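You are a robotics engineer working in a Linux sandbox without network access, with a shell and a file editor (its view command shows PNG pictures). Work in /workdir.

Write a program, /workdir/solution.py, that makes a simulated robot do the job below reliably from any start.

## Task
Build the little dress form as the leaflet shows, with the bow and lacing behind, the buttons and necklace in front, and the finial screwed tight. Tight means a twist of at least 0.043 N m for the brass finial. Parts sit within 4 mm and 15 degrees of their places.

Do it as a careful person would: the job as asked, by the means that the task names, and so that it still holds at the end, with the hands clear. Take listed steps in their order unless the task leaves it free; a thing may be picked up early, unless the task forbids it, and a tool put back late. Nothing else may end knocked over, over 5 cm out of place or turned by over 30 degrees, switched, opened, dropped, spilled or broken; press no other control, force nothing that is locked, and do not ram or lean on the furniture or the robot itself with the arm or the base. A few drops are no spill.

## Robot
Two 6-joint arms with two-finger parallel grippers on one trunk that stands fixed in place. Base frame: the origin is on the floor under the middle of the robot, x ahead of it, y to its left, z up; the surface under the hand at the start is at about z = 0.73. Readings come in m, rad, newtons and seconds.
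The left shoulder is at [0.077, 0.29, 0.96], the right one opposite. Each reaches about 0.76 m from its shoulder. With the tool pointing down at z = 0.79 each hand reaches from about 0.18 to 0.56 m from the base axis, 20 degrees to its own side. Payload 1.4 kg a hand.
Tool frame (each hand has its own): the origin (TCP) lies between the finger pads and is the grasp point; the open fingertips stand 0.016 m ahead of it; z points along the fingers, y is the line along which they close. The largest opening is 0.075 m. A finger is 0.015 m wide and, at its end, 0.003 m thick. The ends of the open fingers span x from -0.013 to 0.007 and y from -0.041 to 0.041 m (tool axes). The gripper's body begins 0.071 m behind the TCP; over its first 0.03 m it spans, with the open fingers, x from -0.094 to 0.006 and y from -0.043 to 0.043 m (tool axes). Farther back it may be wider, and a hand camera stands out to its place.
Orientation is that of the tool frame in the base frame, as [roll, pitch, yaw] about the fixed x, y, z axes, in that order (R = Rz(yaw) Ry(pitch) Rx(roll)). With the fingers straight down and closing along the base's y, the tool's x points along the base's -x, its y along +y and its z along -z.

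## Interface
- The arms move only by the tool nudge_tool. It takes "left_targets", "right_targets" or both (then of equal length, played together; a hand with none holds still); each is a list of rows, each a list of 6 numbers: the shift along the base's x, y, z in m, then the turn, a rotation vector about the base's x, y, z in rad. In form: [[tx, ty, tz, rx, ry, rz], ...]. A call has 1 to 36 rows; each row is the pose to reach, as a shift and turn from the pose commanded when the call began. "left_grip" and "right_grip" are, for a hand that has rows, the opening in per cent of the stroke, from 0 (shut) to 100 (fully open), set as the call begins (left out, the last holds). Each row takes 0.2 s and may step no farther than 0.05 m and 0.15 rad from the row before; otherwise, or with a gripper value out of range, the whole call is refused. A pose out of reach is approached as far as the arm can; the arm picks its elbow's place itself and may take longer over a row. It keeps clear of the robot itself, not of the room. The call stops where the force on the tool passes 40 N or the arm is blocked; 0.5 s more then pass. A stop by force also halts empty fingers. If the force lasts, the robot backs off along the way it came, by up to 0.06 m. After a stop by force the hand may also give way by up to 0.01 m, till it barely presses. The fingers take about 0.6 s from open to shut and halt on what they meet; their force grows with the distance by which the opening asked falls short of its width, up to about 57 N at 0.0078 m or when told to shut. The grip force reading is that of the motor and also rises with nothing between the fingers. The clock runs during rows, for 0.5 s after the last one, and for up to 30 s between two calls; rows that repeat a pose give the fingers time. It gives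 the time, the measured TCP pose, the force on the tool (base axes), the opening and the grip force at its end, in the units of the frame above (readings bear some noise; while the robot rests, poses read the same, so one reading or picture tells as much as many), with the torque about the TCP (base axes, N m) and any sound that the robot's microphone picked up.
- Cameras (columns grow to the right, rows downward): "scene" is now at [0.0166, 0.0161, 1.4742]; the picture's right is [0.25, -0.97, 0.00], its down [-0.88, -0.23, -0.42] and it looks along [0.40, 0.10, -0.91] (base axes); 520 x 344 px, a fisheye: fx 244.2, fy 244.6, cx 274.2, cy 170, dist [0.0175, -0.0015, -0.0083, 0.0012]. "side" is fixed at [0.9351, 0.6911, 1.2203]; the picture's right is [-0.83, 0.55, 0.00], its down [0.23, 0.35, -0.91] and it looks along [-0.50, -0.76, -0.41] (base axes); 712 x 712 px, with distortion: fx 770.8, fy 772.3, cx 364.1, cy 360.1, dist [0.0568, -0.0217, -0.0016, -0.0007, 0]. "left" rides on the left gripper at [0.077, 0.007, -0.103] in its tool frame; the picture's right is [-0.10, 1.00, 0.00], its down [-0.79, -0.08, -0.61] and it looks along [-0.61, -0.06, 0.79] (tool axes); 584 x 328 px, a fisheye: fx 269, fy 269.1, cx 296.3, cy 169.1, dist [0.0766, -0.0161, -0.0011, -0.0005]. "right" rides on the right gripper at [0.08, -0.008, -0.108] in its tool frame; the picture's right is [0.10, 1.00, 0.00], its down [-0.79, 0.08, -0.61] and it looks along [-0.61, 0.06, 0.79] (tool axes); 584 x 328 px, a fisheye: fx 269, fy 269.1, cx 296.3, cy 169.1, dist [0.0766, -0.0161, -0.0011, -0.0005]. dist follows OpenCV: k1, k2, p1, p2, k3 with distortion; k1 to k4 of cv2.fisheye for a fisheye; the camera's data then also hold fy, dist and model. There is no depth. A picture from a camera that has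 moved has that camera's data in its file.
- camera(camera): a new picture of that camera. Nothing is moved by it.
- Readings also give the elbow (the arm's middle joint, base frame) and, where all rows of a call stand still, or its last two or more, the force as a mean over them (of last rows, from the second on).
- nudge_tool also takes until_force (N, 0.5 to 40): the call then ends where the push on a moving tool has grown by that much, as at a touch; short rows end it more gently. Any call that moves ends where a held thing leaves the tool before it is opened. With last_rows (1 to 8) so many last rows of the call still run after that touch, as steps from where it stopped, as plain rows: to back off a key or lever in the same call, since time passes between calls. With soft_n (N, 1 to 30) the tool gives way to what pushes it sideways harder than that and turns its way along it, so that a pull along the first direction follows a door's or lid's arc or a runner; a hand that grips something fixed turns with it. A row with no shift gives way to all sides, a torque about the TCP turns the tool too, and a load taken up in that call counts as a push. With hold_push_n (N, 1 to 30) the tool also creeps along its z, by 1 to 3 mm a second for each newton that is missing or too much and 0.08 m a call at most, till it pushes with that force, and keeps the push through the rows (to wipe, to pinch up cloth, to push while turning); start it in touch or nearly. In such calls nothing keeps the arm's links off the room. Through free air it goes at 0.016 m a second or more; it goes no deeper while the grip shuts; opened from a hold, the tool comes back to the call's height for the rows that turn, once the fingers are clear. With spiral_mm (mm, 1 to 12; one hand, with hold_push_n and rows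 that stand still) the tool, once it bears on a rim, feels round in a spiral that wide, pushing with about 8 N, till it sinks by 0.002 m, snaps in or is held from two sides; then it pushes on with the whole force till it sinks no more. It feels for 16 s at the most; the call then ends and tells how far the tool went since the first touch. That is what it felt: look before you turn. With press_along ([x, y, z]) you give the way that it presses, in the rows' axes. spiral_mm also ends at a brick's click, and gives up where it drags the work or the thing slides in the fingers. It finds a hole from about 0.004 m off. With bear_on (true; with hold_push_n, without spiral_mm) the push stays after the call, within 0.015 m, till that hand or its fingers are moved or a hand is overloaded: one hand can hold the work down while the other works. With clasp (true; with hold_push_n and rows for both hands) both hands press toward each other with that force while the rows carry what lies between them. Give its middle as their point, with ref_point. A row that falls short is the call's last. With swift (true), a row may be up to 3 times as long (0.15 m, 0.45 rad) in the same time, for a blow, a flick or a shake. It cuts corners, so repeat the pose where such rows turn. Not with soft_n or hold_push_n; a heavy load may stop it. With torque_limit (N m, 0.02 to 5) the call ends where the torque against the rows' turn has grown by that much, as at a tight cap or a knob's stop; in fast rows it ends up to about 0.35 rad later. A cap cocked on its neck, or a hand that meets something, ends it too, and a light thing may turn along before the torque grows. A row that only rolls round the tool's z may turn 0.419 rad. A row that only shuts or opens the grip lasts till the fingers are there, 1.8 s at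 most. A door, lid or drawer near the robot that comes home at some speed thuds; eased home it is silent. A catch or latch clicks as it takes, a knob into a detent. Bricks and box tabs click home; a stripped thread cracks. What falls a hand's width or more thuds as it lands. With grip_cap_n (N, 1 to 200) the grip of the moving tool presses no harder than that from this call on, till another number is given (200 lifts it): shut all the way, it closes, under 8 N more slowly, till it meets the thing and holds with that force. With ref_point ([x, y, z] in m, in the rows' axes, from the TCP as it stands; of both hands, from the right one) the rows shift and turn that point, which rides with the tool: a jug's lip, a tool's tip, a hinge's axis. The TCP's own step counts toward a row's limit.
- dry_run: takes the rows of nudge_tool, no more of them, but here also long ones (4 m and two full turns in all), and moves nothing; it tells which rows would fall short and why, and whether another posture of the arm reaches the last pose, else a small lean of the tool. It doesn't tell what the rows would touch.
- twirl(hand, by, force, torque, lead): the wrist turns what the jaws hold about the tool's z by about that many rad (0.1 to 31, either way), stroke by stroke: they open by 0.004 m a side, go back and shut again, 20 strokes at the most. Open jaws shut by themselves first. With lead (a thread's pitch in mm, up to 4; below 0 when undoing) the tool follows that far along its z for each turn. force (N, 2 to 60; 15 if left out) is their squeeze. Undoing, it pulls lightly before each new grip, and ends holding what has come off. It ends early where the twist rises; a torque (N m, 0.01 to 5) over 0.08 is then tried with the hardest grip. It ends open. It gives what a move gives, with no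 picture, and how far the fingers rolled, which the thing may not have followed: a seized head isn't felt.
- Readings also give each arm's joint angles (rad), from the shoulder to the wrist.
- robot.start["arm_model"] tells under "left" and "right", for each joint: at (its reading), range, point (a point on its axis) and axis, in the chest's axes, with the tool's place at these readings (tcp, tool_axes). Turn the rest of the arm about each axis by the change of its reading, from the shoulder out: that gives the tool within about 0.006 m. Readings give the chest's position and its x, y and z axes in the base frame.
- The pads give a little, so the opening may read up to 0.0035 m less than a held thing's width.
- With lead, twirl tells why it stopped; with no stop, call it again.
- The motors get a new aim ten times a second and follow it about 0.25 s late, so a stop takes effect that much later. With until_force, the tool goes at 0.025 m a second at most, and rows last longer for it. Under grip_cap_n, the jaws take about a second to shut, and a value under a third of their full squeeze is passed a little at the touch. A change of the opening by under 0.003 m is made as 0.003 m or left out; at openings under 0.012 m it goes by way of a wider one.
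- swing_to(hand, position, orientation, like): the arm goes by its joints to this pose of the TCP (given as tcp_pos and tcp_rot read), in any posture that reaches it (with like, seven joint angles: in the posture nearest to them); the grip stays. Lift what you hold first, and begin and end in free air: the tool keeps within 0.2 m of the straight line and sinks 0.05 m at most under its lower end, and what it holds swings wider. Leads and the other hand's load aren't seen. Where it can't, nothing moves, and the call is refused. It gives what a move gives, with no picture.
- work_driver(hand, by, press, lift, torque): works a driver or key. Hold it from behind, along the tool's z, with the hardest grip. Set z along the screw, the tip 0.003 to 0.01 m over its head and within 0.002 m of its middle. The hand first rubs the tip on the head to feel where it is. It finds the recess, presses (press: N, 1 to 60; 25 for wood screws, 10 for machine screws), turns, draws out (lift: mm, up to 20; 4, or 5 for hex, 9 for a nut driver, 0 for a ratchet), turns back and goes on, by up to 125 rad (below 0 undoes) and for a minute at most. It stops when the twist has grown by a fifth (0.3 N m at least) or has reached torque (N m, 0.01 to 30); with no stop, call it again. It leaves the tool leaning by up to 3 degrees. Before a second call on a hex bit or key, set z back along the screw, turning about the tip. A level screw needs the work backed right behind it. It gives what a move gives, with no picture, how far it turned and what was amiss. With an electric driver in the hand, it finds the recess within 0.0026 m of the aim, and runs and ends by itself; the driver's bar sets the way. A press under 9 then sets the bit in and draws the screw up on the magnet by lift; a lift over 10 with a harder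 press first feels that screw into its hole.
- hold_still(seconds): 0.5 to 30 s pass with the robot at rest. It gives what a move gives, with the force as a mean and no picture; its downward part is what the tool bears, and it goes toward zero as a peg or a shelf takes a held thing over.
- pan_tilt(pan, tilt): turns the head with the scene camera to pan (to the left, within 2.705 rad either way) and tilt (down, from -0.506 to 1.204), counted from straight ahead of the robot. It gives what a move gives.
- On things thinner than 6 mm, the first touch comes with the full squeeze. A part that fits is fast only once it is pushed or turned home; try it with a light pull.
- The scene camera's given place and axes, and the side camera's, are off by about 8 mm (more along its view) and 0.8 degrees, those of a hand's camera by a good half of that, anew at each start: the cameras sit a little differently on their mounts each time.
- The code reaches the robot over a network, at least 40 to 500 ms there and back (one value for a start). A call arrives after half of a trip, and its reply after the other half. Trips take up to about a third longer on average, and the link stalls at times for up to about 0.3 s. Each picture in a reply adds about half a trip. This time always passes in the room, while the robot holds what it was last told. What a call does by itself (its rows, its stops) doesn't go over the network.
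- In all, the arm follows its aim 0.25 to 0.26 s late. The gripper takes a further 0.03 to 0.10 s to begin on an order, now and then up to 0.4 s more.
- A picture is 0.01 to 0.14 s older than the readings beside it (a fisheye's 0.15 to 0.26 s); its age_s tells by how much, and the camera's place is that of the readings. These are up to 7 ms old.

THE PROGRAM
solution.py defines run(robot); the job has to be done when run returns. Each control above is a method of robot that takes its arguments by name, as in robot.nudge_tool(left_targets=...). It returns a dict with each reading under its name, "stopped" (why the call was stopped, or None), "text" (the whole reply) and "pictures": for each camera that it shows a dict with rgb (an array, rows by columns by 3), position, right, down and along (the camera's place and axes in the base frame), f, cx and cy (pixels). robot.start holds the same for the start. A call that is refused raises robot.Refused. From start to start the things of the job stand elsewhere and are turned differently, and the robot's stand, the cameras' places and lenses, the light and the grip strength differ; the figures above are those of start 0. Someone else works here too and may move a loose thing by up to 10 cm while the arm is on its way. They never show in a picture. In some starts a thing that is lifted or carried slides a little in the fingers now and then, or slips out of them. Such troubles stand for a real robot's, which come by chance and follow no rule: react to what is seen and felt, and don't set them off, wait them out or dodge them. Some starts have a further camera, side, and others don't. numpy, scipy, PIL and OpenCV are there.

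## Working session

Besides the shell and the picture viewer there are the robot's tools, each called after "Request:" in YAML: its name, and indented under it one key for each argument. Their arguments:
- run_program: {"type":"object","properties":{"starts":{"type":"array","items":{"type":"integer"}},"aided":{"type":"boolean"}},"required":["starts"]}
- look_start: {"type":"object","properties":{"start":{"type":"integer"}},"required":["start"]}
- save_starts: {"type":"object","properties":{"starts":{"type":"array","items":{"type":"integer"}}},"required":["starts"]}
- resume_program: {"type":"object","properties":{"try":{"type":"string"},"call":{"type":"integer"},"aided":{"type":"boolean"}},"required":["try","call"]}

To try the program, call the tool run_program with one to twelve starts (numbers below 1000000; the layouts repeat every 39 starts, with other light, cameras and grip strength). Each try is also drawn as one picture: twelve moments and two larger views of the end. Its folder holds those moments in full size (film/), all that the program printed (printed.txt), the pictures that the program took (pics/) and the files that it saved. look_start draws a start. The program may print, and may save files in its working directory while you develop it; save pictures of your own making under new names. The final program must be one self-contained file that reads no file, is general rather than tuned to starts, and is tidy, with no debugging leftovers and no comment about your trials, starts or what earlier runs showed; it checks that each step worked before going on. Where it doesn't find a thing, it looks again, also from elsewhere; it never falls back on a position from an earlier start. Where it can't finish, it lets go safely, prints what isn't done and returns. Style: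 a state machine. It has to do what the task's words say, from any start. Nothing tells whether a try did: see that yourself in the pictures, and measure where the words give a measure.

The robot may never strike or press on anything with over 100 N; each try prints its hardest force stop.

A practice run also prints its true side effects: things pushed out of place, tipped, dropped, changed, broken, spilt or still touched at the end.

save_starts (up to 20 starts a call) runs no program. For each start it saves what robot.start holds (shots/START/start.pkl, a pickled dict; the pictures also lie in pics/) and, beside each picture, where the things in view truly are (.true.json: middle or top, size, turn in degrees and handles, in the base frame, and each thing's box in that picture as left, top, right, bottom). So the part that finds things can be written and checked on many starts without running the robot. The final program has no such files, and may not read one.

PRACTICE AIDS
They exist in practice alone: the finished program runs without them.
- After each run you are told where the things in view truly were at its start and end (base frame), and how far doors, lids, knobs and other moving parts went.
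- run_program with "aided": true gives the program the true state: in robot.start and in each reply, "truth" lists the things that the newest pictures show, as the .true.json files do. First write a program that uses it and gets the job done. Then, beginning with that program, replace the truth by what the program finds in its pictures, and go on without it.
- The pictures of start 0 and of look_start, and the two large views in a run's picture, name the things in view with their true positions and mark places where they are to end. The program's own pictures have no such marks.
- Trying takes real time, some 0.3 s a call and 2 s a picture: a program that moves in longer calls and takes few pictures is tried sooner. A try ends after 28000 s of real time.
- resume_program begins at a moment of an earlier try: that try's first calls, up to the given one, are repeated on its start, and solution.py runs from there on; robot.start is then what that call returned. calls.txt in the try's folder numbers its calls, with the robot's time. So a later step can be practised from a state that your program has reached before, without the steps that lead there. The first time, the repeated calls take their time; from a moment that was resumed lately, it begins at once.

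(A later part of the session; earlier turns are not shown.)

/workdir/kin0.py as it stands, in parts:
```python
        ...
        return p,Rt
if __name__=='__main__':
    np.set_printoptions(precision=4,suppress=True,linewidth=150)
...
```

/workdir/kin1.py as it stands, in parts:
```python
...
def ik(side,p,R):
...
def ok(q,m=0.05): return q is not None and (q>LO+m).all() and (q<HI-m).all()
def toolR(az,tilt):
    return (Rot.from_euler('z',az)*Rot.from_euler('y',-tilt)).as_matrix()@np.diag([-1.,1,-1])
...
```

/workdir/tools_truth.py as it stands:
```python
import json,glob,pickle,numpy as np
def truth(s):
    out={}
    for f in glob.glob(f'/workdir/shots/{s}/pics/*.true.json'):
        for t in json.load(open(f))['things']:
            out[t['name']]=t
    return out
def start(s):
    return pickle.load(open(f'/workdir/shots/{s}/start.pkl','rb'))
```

```bash
cd /workdir; ls runs/004_start6 runs/004_start6/pics; head -c 3500 runs/004_start6/printed.txt; cat runs/004_start6/calls.txt | head -5; cat > mont.py <<'EOF'
import cv2,sys,numpy as np,glob
def mont(ims,cols,out,scale=1.0,labels=None):
    L=[]
    H=max(i.shape[0] for i in ims);W=max(i.shape[1] for i in ims)
    for k,im in enumerate(ims):
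        c=np.zeros((H,W,3),np.uint8);c[:im.shape[0],:im.shape[1]]=im if im.ndim==3 else im[...,None]
        if scale!=1: c=cv2.resize(c,None,fx=scale,fy=scale,interpolation=cv2.INTER_CUBIC if scale>1 else cv2.INTER_AREA)
        if labels: cv2.putText(c,str(labels[k]),(4,16),0,0.5,(0,255,255),1,cv2.LINE_AA)
        L.append(c)
    while len(L)%cols: L.append(L[0]*0)
    cv2.imwrite(out,np.vstack([np.hstack(L[i:i+cols]) for i in range(0,len(L),cols)]))
if __name__=='__main__':
    fs=sys.argv[4:]
    mont([cv2.imread(f) for f in fs],int(sys.argv[2]),sys.argv[1],float(sys.argv[3]),[f.split('/')[-1] for f in fs])
EOF
python3 mont.py pics/a.png 3 1 $(ls runs/004_start6/pics/*.png | grep -v 000_ | grep -E "left|right")
```

```text
runs/004_start6:
calls.txt
film
film.png
log.pkl
pics
printed.txt
solution.py

runs/004_start6/pics:
000_left.json
000_left.png
000_right.json
000_right.png
000_scene.json
000_scene.png
000_side.json
000_side.png
003_right.json
003_right.png
005_right.json
005_right.png
007_right.json
007_right.png
010_right.json
010_right.png
012_right.json
012_right.png
014_right.json
014_right.png
016_right.json
016_right.png
019_right.json
019_right.png
021_right.json
021_right.png
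023_left.json
023_left.png
025_left.json
025_left.png
028_left.json
028_left.png
030_side.json
030_side.png
/workdir/runs/004_start6 ['.link', 'solution.py', 'printed.txt', 'pics'] True 2 ['Refused', 'start']
{'name': 'cast foot', 'centre': [0.509, -0.085, 0.752], 'size': [0.094, 0.094, 0.027], 'yaw': -135.0, 'tilt': 0, 'foot_top_z': [0.739, 0.766]}
nudge_tool 1.0s t 0.8 [] None
t: 0.8
left_tcp_pos: [0.2784, 0.4353, 0.9898]
left_tcp_rot: [3.135, 0.002, -3.136]
left_ft_force: [0.8, -0.2, 0.5]
left_wrist_torque: [0.0, -0.03, 0.0]
left_width: 0.075
left_finger_force: 0.1
left_joint angles: [-0.473, 0.084, 0.0, 1.7, 1.354, 1.576, -0.468]
left_elbow: [0.0981, 0.319, 1.2229]
right_tcp_pos: [0.2398, -0.4848, 0.9987]
right_tcp_rot: [-3.131, 0.002, 3.138]
right_ft_force: [-1.0, 1.0, -2.4]
right_wrist_torque: [-0.04, -0.03, 0.01]
right_width: 0.075
right_finger_force: 0.1
right_joint angles: [-0.688, 0.065, 0.0, 1.686, 1.384, 1.578, -0.684]
right_elbow: [0.089, -0.3229, 1.2231]
right joints allow a turn about the tool's z of: [2.967, -1.396]
chest position: [0.0, 0.0, 0.9602]
chest axes: [[1.0, 0.0, 0.0], [0.0, 1.0, 0.0], [0.0, 0.0, 1.0]]
head pan, tilt: [-0.473, 1.201]
dict_keys(['stopped', 'text', 't', 'left_tcp_pos', 'left_tcp_rot', 'left_ft_force', 'left_wrist_torque', 'left_width', 'left_finger_force', 'left_joint angles', 'left_elbow', 'right_tcp_pos', 'right_tcp_rot', 'right_ft_force', 'right_wrist_torque', 'right_width', 'right_finger_force', 'right_joint angles', 'right_elbow', "right joints allow a turn about the tool's z of", 'chest position', 'chest axes', 'head pan, tilt', 'truth', 'pictures'])
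dry_run 0.5s t None [] None
right hand would fall short: row 1 (row 1: joint 4 at its end (1 is at the shoulder); short by 0.468 m and 0.0 rad; no clear posture reaches the last pose from here)
camera 1.8s t None ['right'] None
taken
dict_keys(['stopped', 'text', 'taken', 'truth', 'pictures'])
swing_to 2.2s t 2.9 [] None
    [0.0006 0.0005 0.0001] [-0.  -0.1 -0. ]
camera 1.7s t None ['right'] None
t: 2.9
left_tcp_pos: [0.2783, 0.4354, 0.9898]
left_tcp_rot: [3.135, 0.002, -3.136]
left_ft_force: [-0.7, 0.1, 0.2]
left_wrist_torque: [-0.02, 0.01, -0.02]
left_width: 0.075
left_finger_force: 0.0
left_joint angles: [-0.473, 0.084, 0.0, 1.7, 1.354, 1.576, -0.468]
left_elbow: [0.0969, 0.319, 1.2231]
right_tcp_pos: [0.3506, -0.1495, 0.9201]
right_tcp_rot: [-3.14, 0.002, -2.618]
right_ft_force: [5.8, 2.4, 0.7]
right_wrist_torque: [-0.04, 0.05, 0.0]
right_width: 0.075
right_finger_force: 0.1
right_joint angles: [0.483, 0.396, 0.0, 1.585, 1.157, 1.573, -0.04]
right_elbow: [0.1681, -0.243, 1.2028]
chest position: [0.0, 0.0, 0.9602]
chest axes: [[1.0, 0.0001, 0.0], [-0.0001, 1.0, 0.0], [0.0, 0.0, 1.0]]
head pan, tilt: [-0.473, 1.201]
swing_to 1.4s t 4.2 [] None
    [0.0009 0.0001 0.0011] [ 0.1 -0.3  0.5]
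camera 1.7s t None ['right'] None
swing_to 1.5s t 5.6 [] None
    [0.0001 0.0008 0.0007] [ 0.2 -0.2  0.1]
camera 2.5s t None ['right'] None
swing_to 1.2s t 6.8 [] None
    [0.0002 0.0011 0.0002] [ 0.  -0.3  0.1]
camera 1.8s t None ['right'] None
swing_to 1.6s t 8.2 [] None
    [0.0008 0.0006 0.0001] [-0.1 -0.1 -0. ]
camera 2.2s t None ['right'] None
swing_to 1.4s t 9.4 [] None
    [-0.001  0.     0.001] [0.1 0.1 0.2]
camera 2.1s t None ['right'] None
swing_to 1.1s t 10.7 [] None
    [0.002  0.0006 0.0014] [ 0.1 -0.5 -0.5]
camera 2.1s t None ['right'] None
swing_to 1.7s t 12.4 [] None
    [ 0.0011 -0.001   0.    ] [-0.3 -0.2 -0.1]
camera 1.5s t None ['right'] None
swing_to 2.1s t 14.2 [] None
    [0.0002 0.0004 0.0032] [-0.2  0.4 -0.2]
camera 1.8s t None ['left'] N1 0.8 s nudge_tool
2 1.0 s dry_run
3 1.2 s camera
4 2.9 s swing_to
5 3.0 s camera
```

View /workdir/pics/a.png

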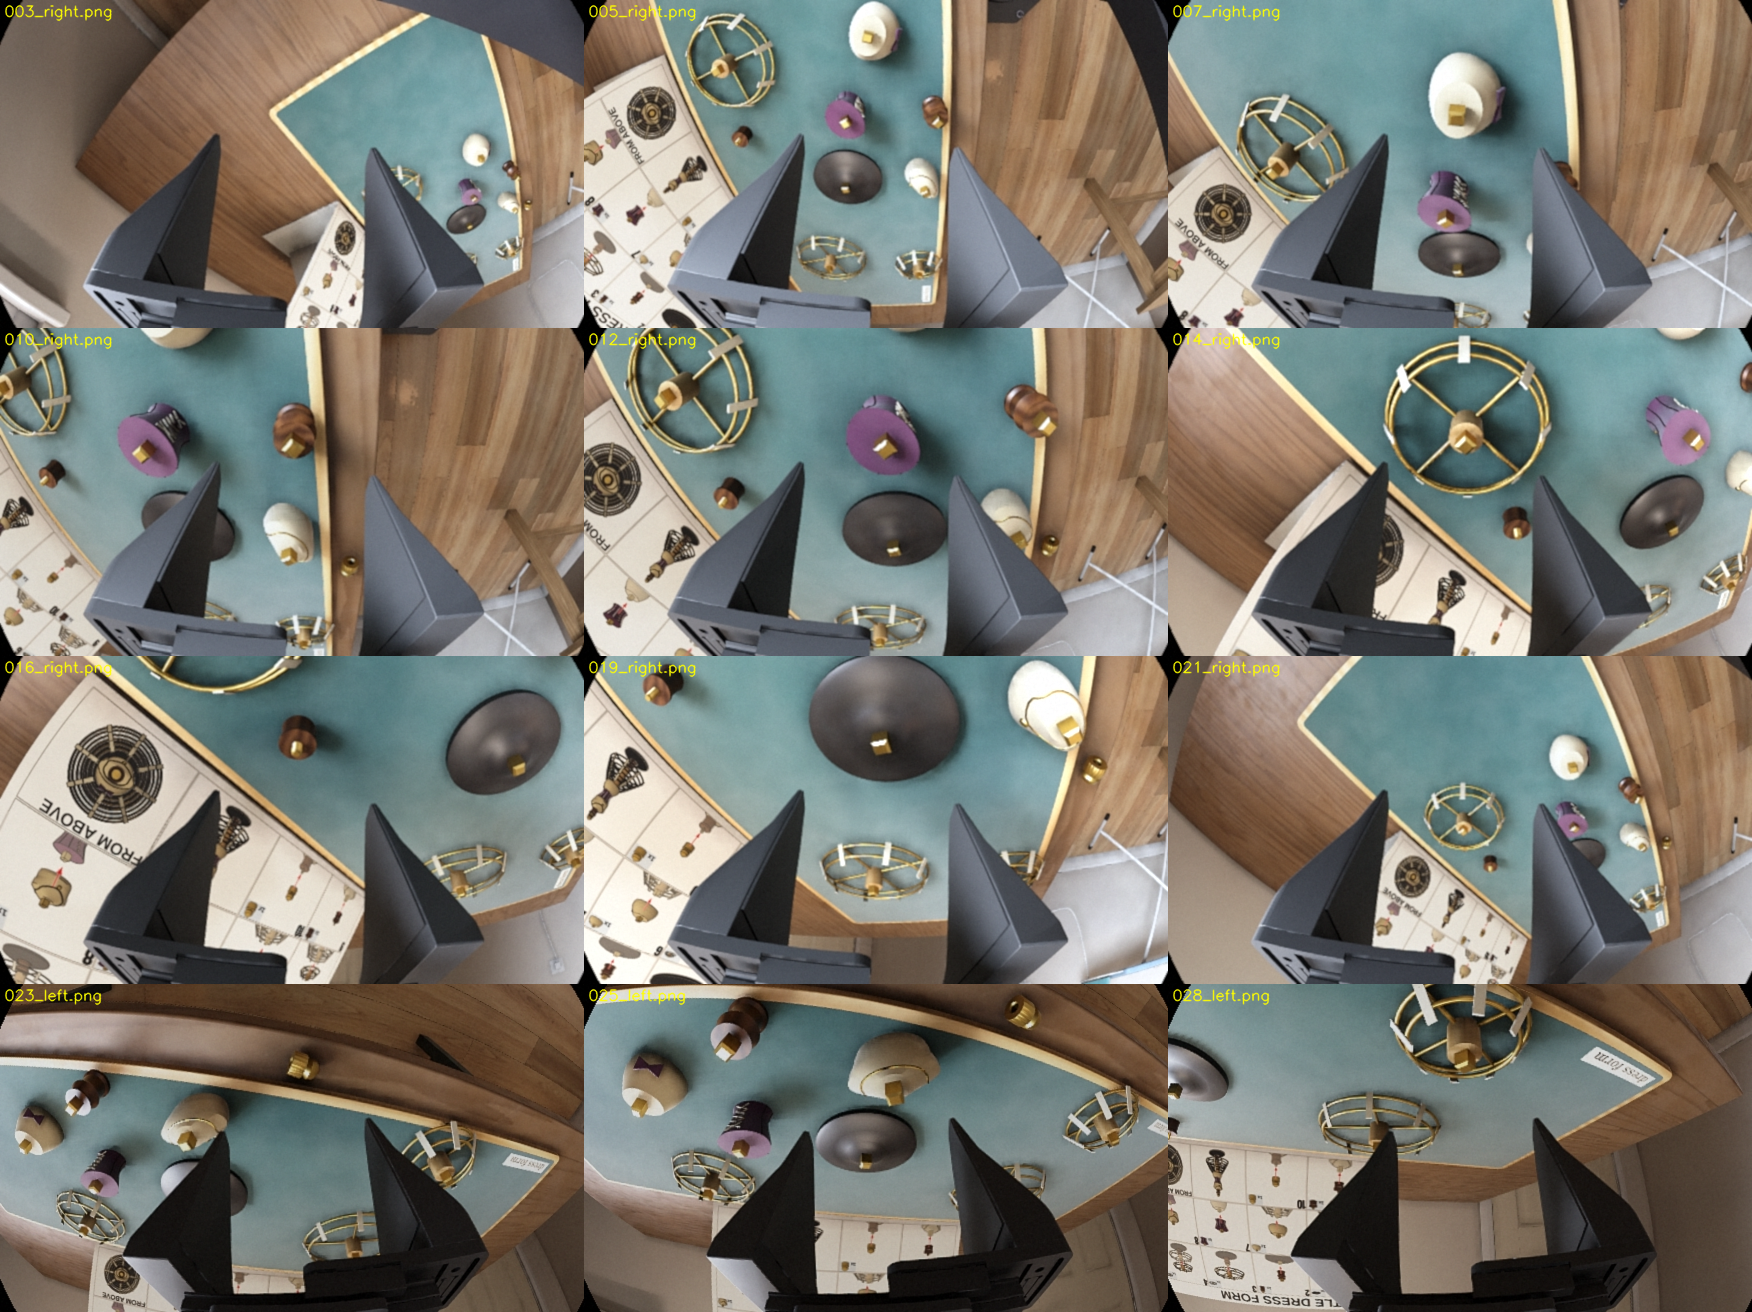

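```bash
cd /workdir; python3 -c "
import cv2
from mont import mont
P='runs/004_start6/pics/'
def crop(f,x,y,s=60):
    im=cv2.imread(P+f+'.png'); im=cv2.copyMakeBorder(im,100,100,100,100,0)
    return cv2.resize(im[y+100-s:y+100+s,x+100-s:x+100+s],(480,480),interpolation=cv2.INTER_CUBIC)
L=[crop('007_right',297,97),crop('012_right',298,108),crop('010_right',293,103,40),crop('014_right',300,90,95),crop('016_right',297,80,30),crop('019_right',297,70,80),crop('023_left',302,82,25),crop('025_left',310,85),crop('025_left',437,28,25),crop('028_left',295,50,75),crop('025_left',160,140,40),crop('016_right',115,115,60)]
mont(L,4,'pics/a.png')
"
```

```text
(no output)
```

View /workdir/pics/a.png

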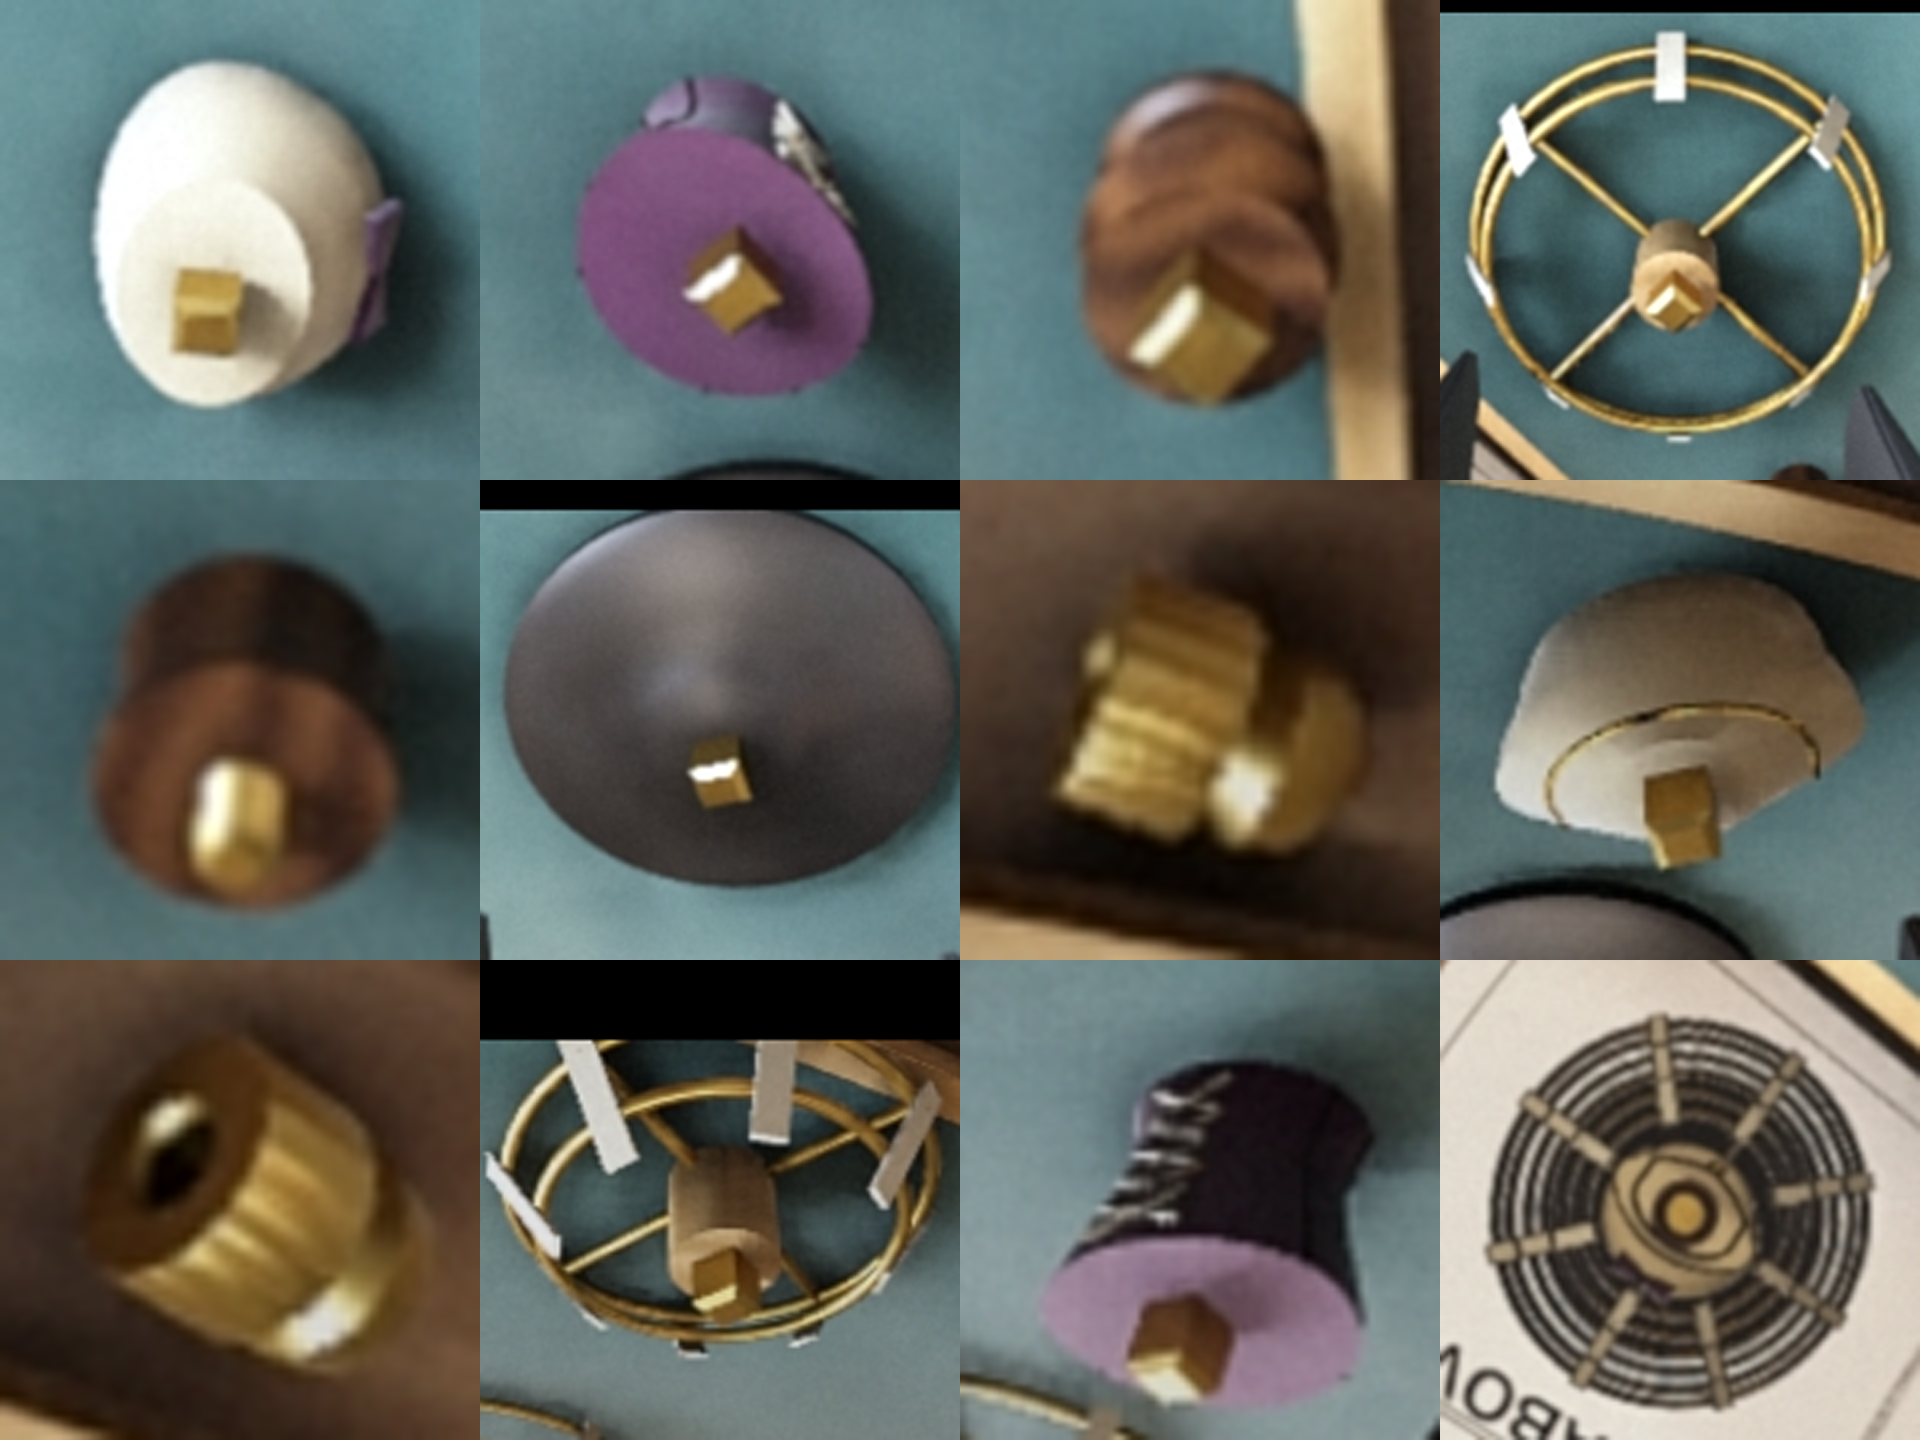

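```bash
cd /workdir; mkdir -p exp
cat > exp/common.py <<'EOF'
import numpy as np, pickle, time, sys
sys.path.insert(0,'/workdir')
from scipy.spatial.transform import Rotation as Rot
from kin1 import ik, ok, toolR
class X:
    def __init__(s,robot):
        s.robot=robot; s.LOG=[('start',{},robot.start)]; s.last=robot.start
        s.T={t['name']:t for t in robot.start.get('truth',[])}
    def call(s,name,quiet=True,**k):
        try: r=getattr(s.robot,name)(**k)
        except s.robot.Refused as e:
            print('refused',name,e); return None
        if r.get('stopped') or not quiet: print(name,r.get('t'),r.get('stopped'))
        s.LOG.append((name,k,r))
        if 't' in r: s.last=r
        return r
    def swing(s,h,p,R):
        return s.call('swing_to',hand=h,position=list(map(float,p)),orientation=Rot.from_matrix(R).as_euler('xyz').tolist())
    def save(s): pickle.dump(s.LOG,open('log.pkl','wb'))
EOF
cat > solution.py <<'EOF'
import sys; sys.path.insert(0,'/workdir/exp')
from common import *
def run(robot):
    x=X(robot); rng=np.random.default_rng(1)
    F=x.T['cast foot']; a=np.radians(F['yaw']); B=np.array([[np.cos(a),-np.sin(a),0],[np.sin(a),np.cos(a),0],[0,0,1]]); c=np.array(F['centre'])+B@[0,0.03,0]; c[2]=0
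    park=lambda h,sd: x.swing(h,[0.22,0.52*sd,1.0],toolR(0.6*sd,0.2))
    park('left',1);park('right',-1)
    x.call('camera',camera='scene')
    for h,sd in (('right',-1),('left',1)):
        n=0
        while n<36:
            tgt=c+B@[rng.uniform(-.3,.3),rng.uniform(-.13,.08),0]+[0,0,0.745]
            az=np.arctan2(tgt[1]-.3*sd,tgt[0]-.06)+rng.uniform(-1.5,1.5); tilt=rng.uniform(-0.35,0.8)
            R=toolR(az,tilt)
            d=rng.uniform(0.07,0.25)
            p=tgt-d*(R@[-0.4,0,0.92])
            if p[2]<0.83 or p[0]<0.25 or not ok(ik(sd,p,R),0.1): continue
            pts=np.array([p+R@v for v in ([0,0,0],[-0.1,0.05,-0.07],[-0.1,-0.05,-0.07],[0.09,0,-0.11])])
            if ((pts-c)@B)[:,1].max()>0.13 or pts[:,0].min()<0.2 or pts[:,2].min()<0.82: continue
            cur=np.array(x.last[h+'_tcp_pos'])
            if cur[2]<0.87 : x.call('nudge_tool',**{h+'_targets':[[0,0,.025,0,0,0],[0,0,.05,0,0,0]]})
            if x.swing(h,p,R) is None: continue
            x.call('camera',camera=h); n+=1
        x.call('nudge_tool',**{h+'_targets':[[0,0,.025,0,0,0],[0,0,.05,0,0,0]]})
        park(h,sd)
    x.save()
EOF
```

```text
(no output)
```

Request:
run_program:
  starts: [2,1]
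  aided: true

```text
start 2: the program ran to its end; ended at 150 s after 186 calls; force stops 0; side effects: none; picture: runs/005_start2/film.png
truly, at the start (base frame, m): cast foot middle [0.473, -0.045, 0.752], turned -135.0 degrees; turned column middle [0.463, 0.066, 0.759], turned -54.0 degrees; large skirt hoop middle [0.661, 0.041, 0.755], turned -120.0 degrees; middle skirt hoop middle [0.419, -0.235, 0.755], turned 97.0 degrees; small skirt hoop middle [0.541, 0.153, 0.755], turned -99.0 degrees; hip block middle [0.301, -0.132, 0.758], turned 25.0 degrees; corset block middle [0.585, -0.093, 0.76], turned -160.0 degrees; bust block middle [0.681, 0.248, 0.761], turned 167.0 degrees; neck piece middle [0.511, -0.162, 0.752], turned -125.0 degrees; brass finial middle [0.433, 0.02, 0.748], turned 156.0 degrees; teal project board middle [0.494, -0.067, 0.734], turned -135.0 degrees; dress form leaflet middle [0.686, -0.262, 0.863], turned -135.0 degrees
truly, at the end (base frame, m): cast foot middle [0.473, -0.045, 0.752], turned -135.0 degrees; turned column middle [0.463, 0.066, 0.759], turned -54.0 degrees; large skirt hoop middle [0.661, 0.041, 0.755], turned -120.0 degrees; middle skirt hoop middle [0.419, -0.235, 0.755], turned 97.0 degrees; small skirt hoop middle [0.541, 0.153, 0.755], turned -99.0 degrees; hip block middle [0.301, -0.132, 0.758], turned 25.0 degrees; corset block middle [0.585, -0.093, 0.76], turned -160.0 degrees; bust block middle [0.681, 0.248, 0.761], turned 167.0 degrees; neck piece middle [0.511, -0.162, 0.752], turned -125.0 degrees; brass finial middle [0.433, 0.02, 0.748], turned 156.0 degrees

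start 1: the program ran to its end; ended at 190 s after 191 calls; force stops 0; side effects: none; picture: runs/005_start1/film.png
truly, at the start (base frame, m): cast foot middle [0.42, -0.05, 0.752], turned -90.0 degrees; turned column middle [0.337, -0.096, 0.759], turned -5.0 degrees; large skirt hoop middle [0.49, 0.145, 0.755], turned -75.0 degrees; middle skirt hoop middle [0.54, -0.28, 0.755], turned 168.0 degrees; small skirt hoop middle [0.355, 0.1, 0.755], turned -60.0 degrees; hip block middle [0.347, -0.161, 0.758], turned 135.0 degrees; corset block middle [0.532, -0.004, 0.76], turned -115.0 degrees; bust block middle [0.36, 0.275, 0.761], turned 175.0 degrees; neck piece middle [0.538, -0.153, 0.752], turned 31.0 degrees; brass finial middle [0.265, 0.0, 0.739], turned -34.0 degrees; teal project board middle [0.45, -0.05, 0.734], turned -90.0 degrees; dress form leaflet middle [0.72, -0.05, 0.863], turned -90.0 degrees
truly, at the end (base frame, m): cast foot middle [0.42, -0.05, 0.752], turned -90.0 degrees; turned column middle [0.337, -0.096, 0.759], turned -5.0 degrees; large skirt hoop middle [0.49, 0.145, 0.755], turned -75.0 degrees; middle skirt hoop middle [0.54, -0.28, 0.755], turned 168.0 degrees; small skirt hoop middle [0.355, 0.1, 0.755], turned -60.0 degrees; hip block middle [0.347, -0.161, 0.758], turned 135.0 degrees; corset block middle [0.532, -0.004, 0.76], turned -115.0 degrees; bust block middle [0.36, 0.275, 0.761], turned 175.0 degrees; neck piece middle [0.538, -0.153, 0.752], turned 31.0 degrees; brass finial middle [0.265, 0.0, 0.739], turned -34.0 degrees
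```

```bash
cd /workdir; ls -la --time-style=full-iso runs/005_start*/log.pkl runs/005_start*/solution.py;  python3 mont.py pics/a.png 5 0.6 $(ls runs/005_start2/pics/*.png | grep -v 000_ | grep -E "left|right" | awk 'NR%3==0')
```

```text
-rw-r--r-- 1 agent agent 45721229 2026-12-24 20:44:24.796768076 +0000 runs/005_start1/log.pkl
-rw-r--r-- 1 agent agent     1425 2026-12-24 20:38:34.604304959 +0000 runs/005_start1/solution.py
-rw-r--r-- 1 agent agent 45702834 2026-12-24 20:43:59.244769223 +0000 runs/005_start2/log.pkl
-rw-r--r-- 1 agent agent     1425 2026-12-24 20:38:36.653087036 +0000 runs/005_start2/solution.py
```

View /workdir/pics/a.png

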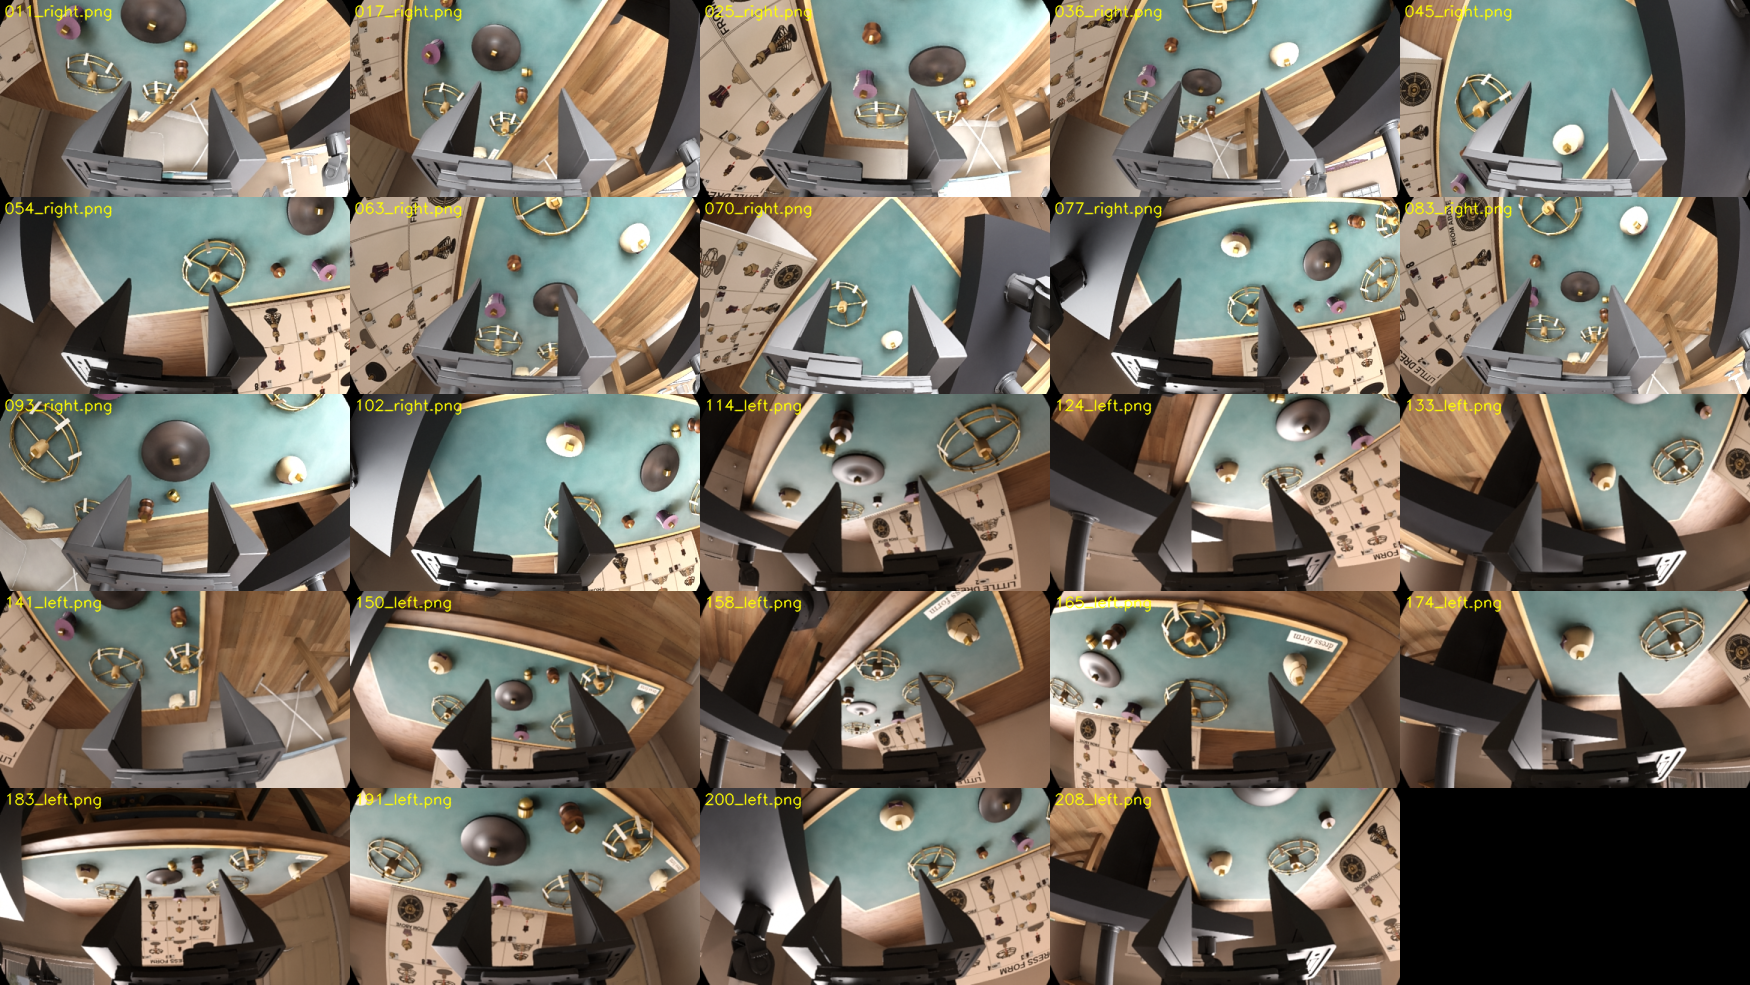

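```bash
cd /workdir; cat > vis0.py <<'EOF'
import numpy as np, cv2, pickle
from scipy.spatial.transform import Rotation as Rot
def rot(v): return cv2.Rodrigues(np.asarray(v,float))[0]
def rz(a): return rot([0,0,a])
def pose(R=np.eye(3),p=(0,0,0)):
    T=np.eye(4);T[:3,:3]=R;T[:3,3]=p;return T
def inv(T): return pose(T[:3,:3].T,-T[:3,:3].T@T[:3,3])
def app(T,P): return P@T[:3,:3].T+T[:3,3]
def step(d): return pose(rot(d[3:]),d[:3])
def diff(A,B):
    D=inv(A)@B;return np.r_[D[:3,3],Rot.from_matrix(D[:3,:3]).as_rotvec()]
def campose(c):
    R=Rot.from_matrix(np.array([c['right'],c['down'],c['along']]).T).as_matrix();return pose(R,c['position'])
def proj(c,P,jac=False):
    x,y,z=P[...,0],P[...,1],P[...,2];r=np.hypot(x,y)+1e-9;th=np.arctan2(r,z);k=c['dist'];t2=th*th
    if c['model']!='fisheye':
        a=x/z;b=y/z;r2=a*a+b*b;s=1+k[0]*r2+k[1]*r2*r2
        return np.stack([c['f']*(a*s+2*k[2]*a*b+k[3]*(r2+2*a*a))+c['cx'],c['fy']*(b*s+k[2]*(r2+2*b*b)+2*k[3]*a*b)+c['cy']],-1)
    td=th*(1+t2*(k[0]+t2*(k[1]+t2*(k[2]+t2*k[3]))));s=td/r
    uv=np.stack([c['f']*s*x+c['cx'],c['fy']*s*y+c['cy']],-1)
    if not jac: return uv
    dd=1+t2*(3*k[0]+t2*(5*k[1]+t2*(7*k[2]+t2*9*k[3])));n2=r*r+z*z
    dsr=(dd*z/n2-s)/r;dsz=-dd/n2
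    ds=np.stack([dsr*x/r,dsr*y/r,dsz],-1)
    J=np.stack([x[:,None]*ds,y[:,None]*ds],1);J[:,0,0]+=s;J[:,1,1]+=s
    J[:,0]*=c['f'];J[:,1]*=c['fy']
    return uv,J
def rays(c,uv):
    a=(uv[...,0]-c['cx'])/c['f'];b=(uv[...,1]-c['cy'])/c['fy'];td=np.hypot(a,b)+1e-12;th=td.copy();k=c['dist']
    for _ in range(8):
        t2=th*th;th=td/(1+t2*(k[0]+t2*(k[1]+t2*(k[2]+t2*k[3]))))
    s=np.sin(th)/td;return np.stack([a*s,b*s,np.cos(th)],-1)
IDX=[0,1,3,4,5,6]
def load(run):
    L=pickle.load(open(f'/workdir/runs/{run}/log.pkl','rb'));V=[];last=L[0][2];prev={};hist={'left':[],'right':[]}
    for name,k,r in L:
        if 't' in r:
            last=r
            for h in hist: hist[h].append(np.array(r[h+'_joint angles'])[IDX])
        if name=='camera' and k['camera'] in hist:
            h=k['camera'];V.append(dict(h=h,c=r['pictures'][h],q=hist[h][-1],qp=hist[h][-2],w=last[h+'_width'],force=np.r_[last[h+'_ft_force'],last[h+'_wrist_torque']],tool=pose(Rot.from_euler('xyz',last[h+'_tcp_rot']).as_matrix(),last[h+'_tcp_pos'])))
    T={}
    for name,k,r in L:
        for t in r.get('truth',[]): T.setdefault(t['name'],t)
    return V,T,L
def tpose(t): return pose(rz(np.radians(t['yaw'])),[*t['centre'][:2],t['foot_top_z'][0]])
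def draw(im,uv,col,s=1):
    for u in uv:
        if np.all(np.abs(u)<5000): cv2.circle(im,tuple(int(round(((a+.5)*s-.5)*8)) for a in u),6,col,-1,cv2.LINE_AA,3)
EOF
python3 -c "
from vis0 import *
from mont import mont
V,T,L=load('005_start2')
ims=[]
for v in [V[i] for i in (1,4,12,20,30,40,50,57,66)]:
    im=v['c']['rgb'][:,:,::-1].copy();C=inv(campose(v['c']))
    t=np.linspace(-1,1,60)
    P=np.vstack([np.c_[t*.422,0*t+s*.157,0*t+.009] for s in (1,-1)]+[np.c_[0*t+s*.422,t*.157,0*t+.009] for s in (1,-1)])
    draw(im,proj(v['c'],app(C@tpose(T['teal project board']),P)),(0,0,255))
    for n in ['cast foot','large skirt hoop','middle skirt hoop','small skirt hoop']:
        r=T[n]['size'][0]/2;draw(im,proj(v['c'],app(C@tpose(T[n]),np.c_[r*np.cos(t*3.14),r*np.sin(t*3.14),0*t+.002])),(255,0,255))
    ims.append(im)
mont(ims,3,'pics/a.png')
print(V[1]['c']['rgb'][60,370:392].T)
"
```

```text
[[132 132 140 187 255 254 255 254 254 254 255 255 255 255 254 254 255 255
  253 254 255 254]
 [175 172 172 207 255 255 255 255 254 255 255 255 255 255 255 255 255 255
  254 254 255 254]
 [172 168 167 202 255 255 254 254 255 255 255 255 255 255 254 254 255 255
  254 255 255 252]]
```

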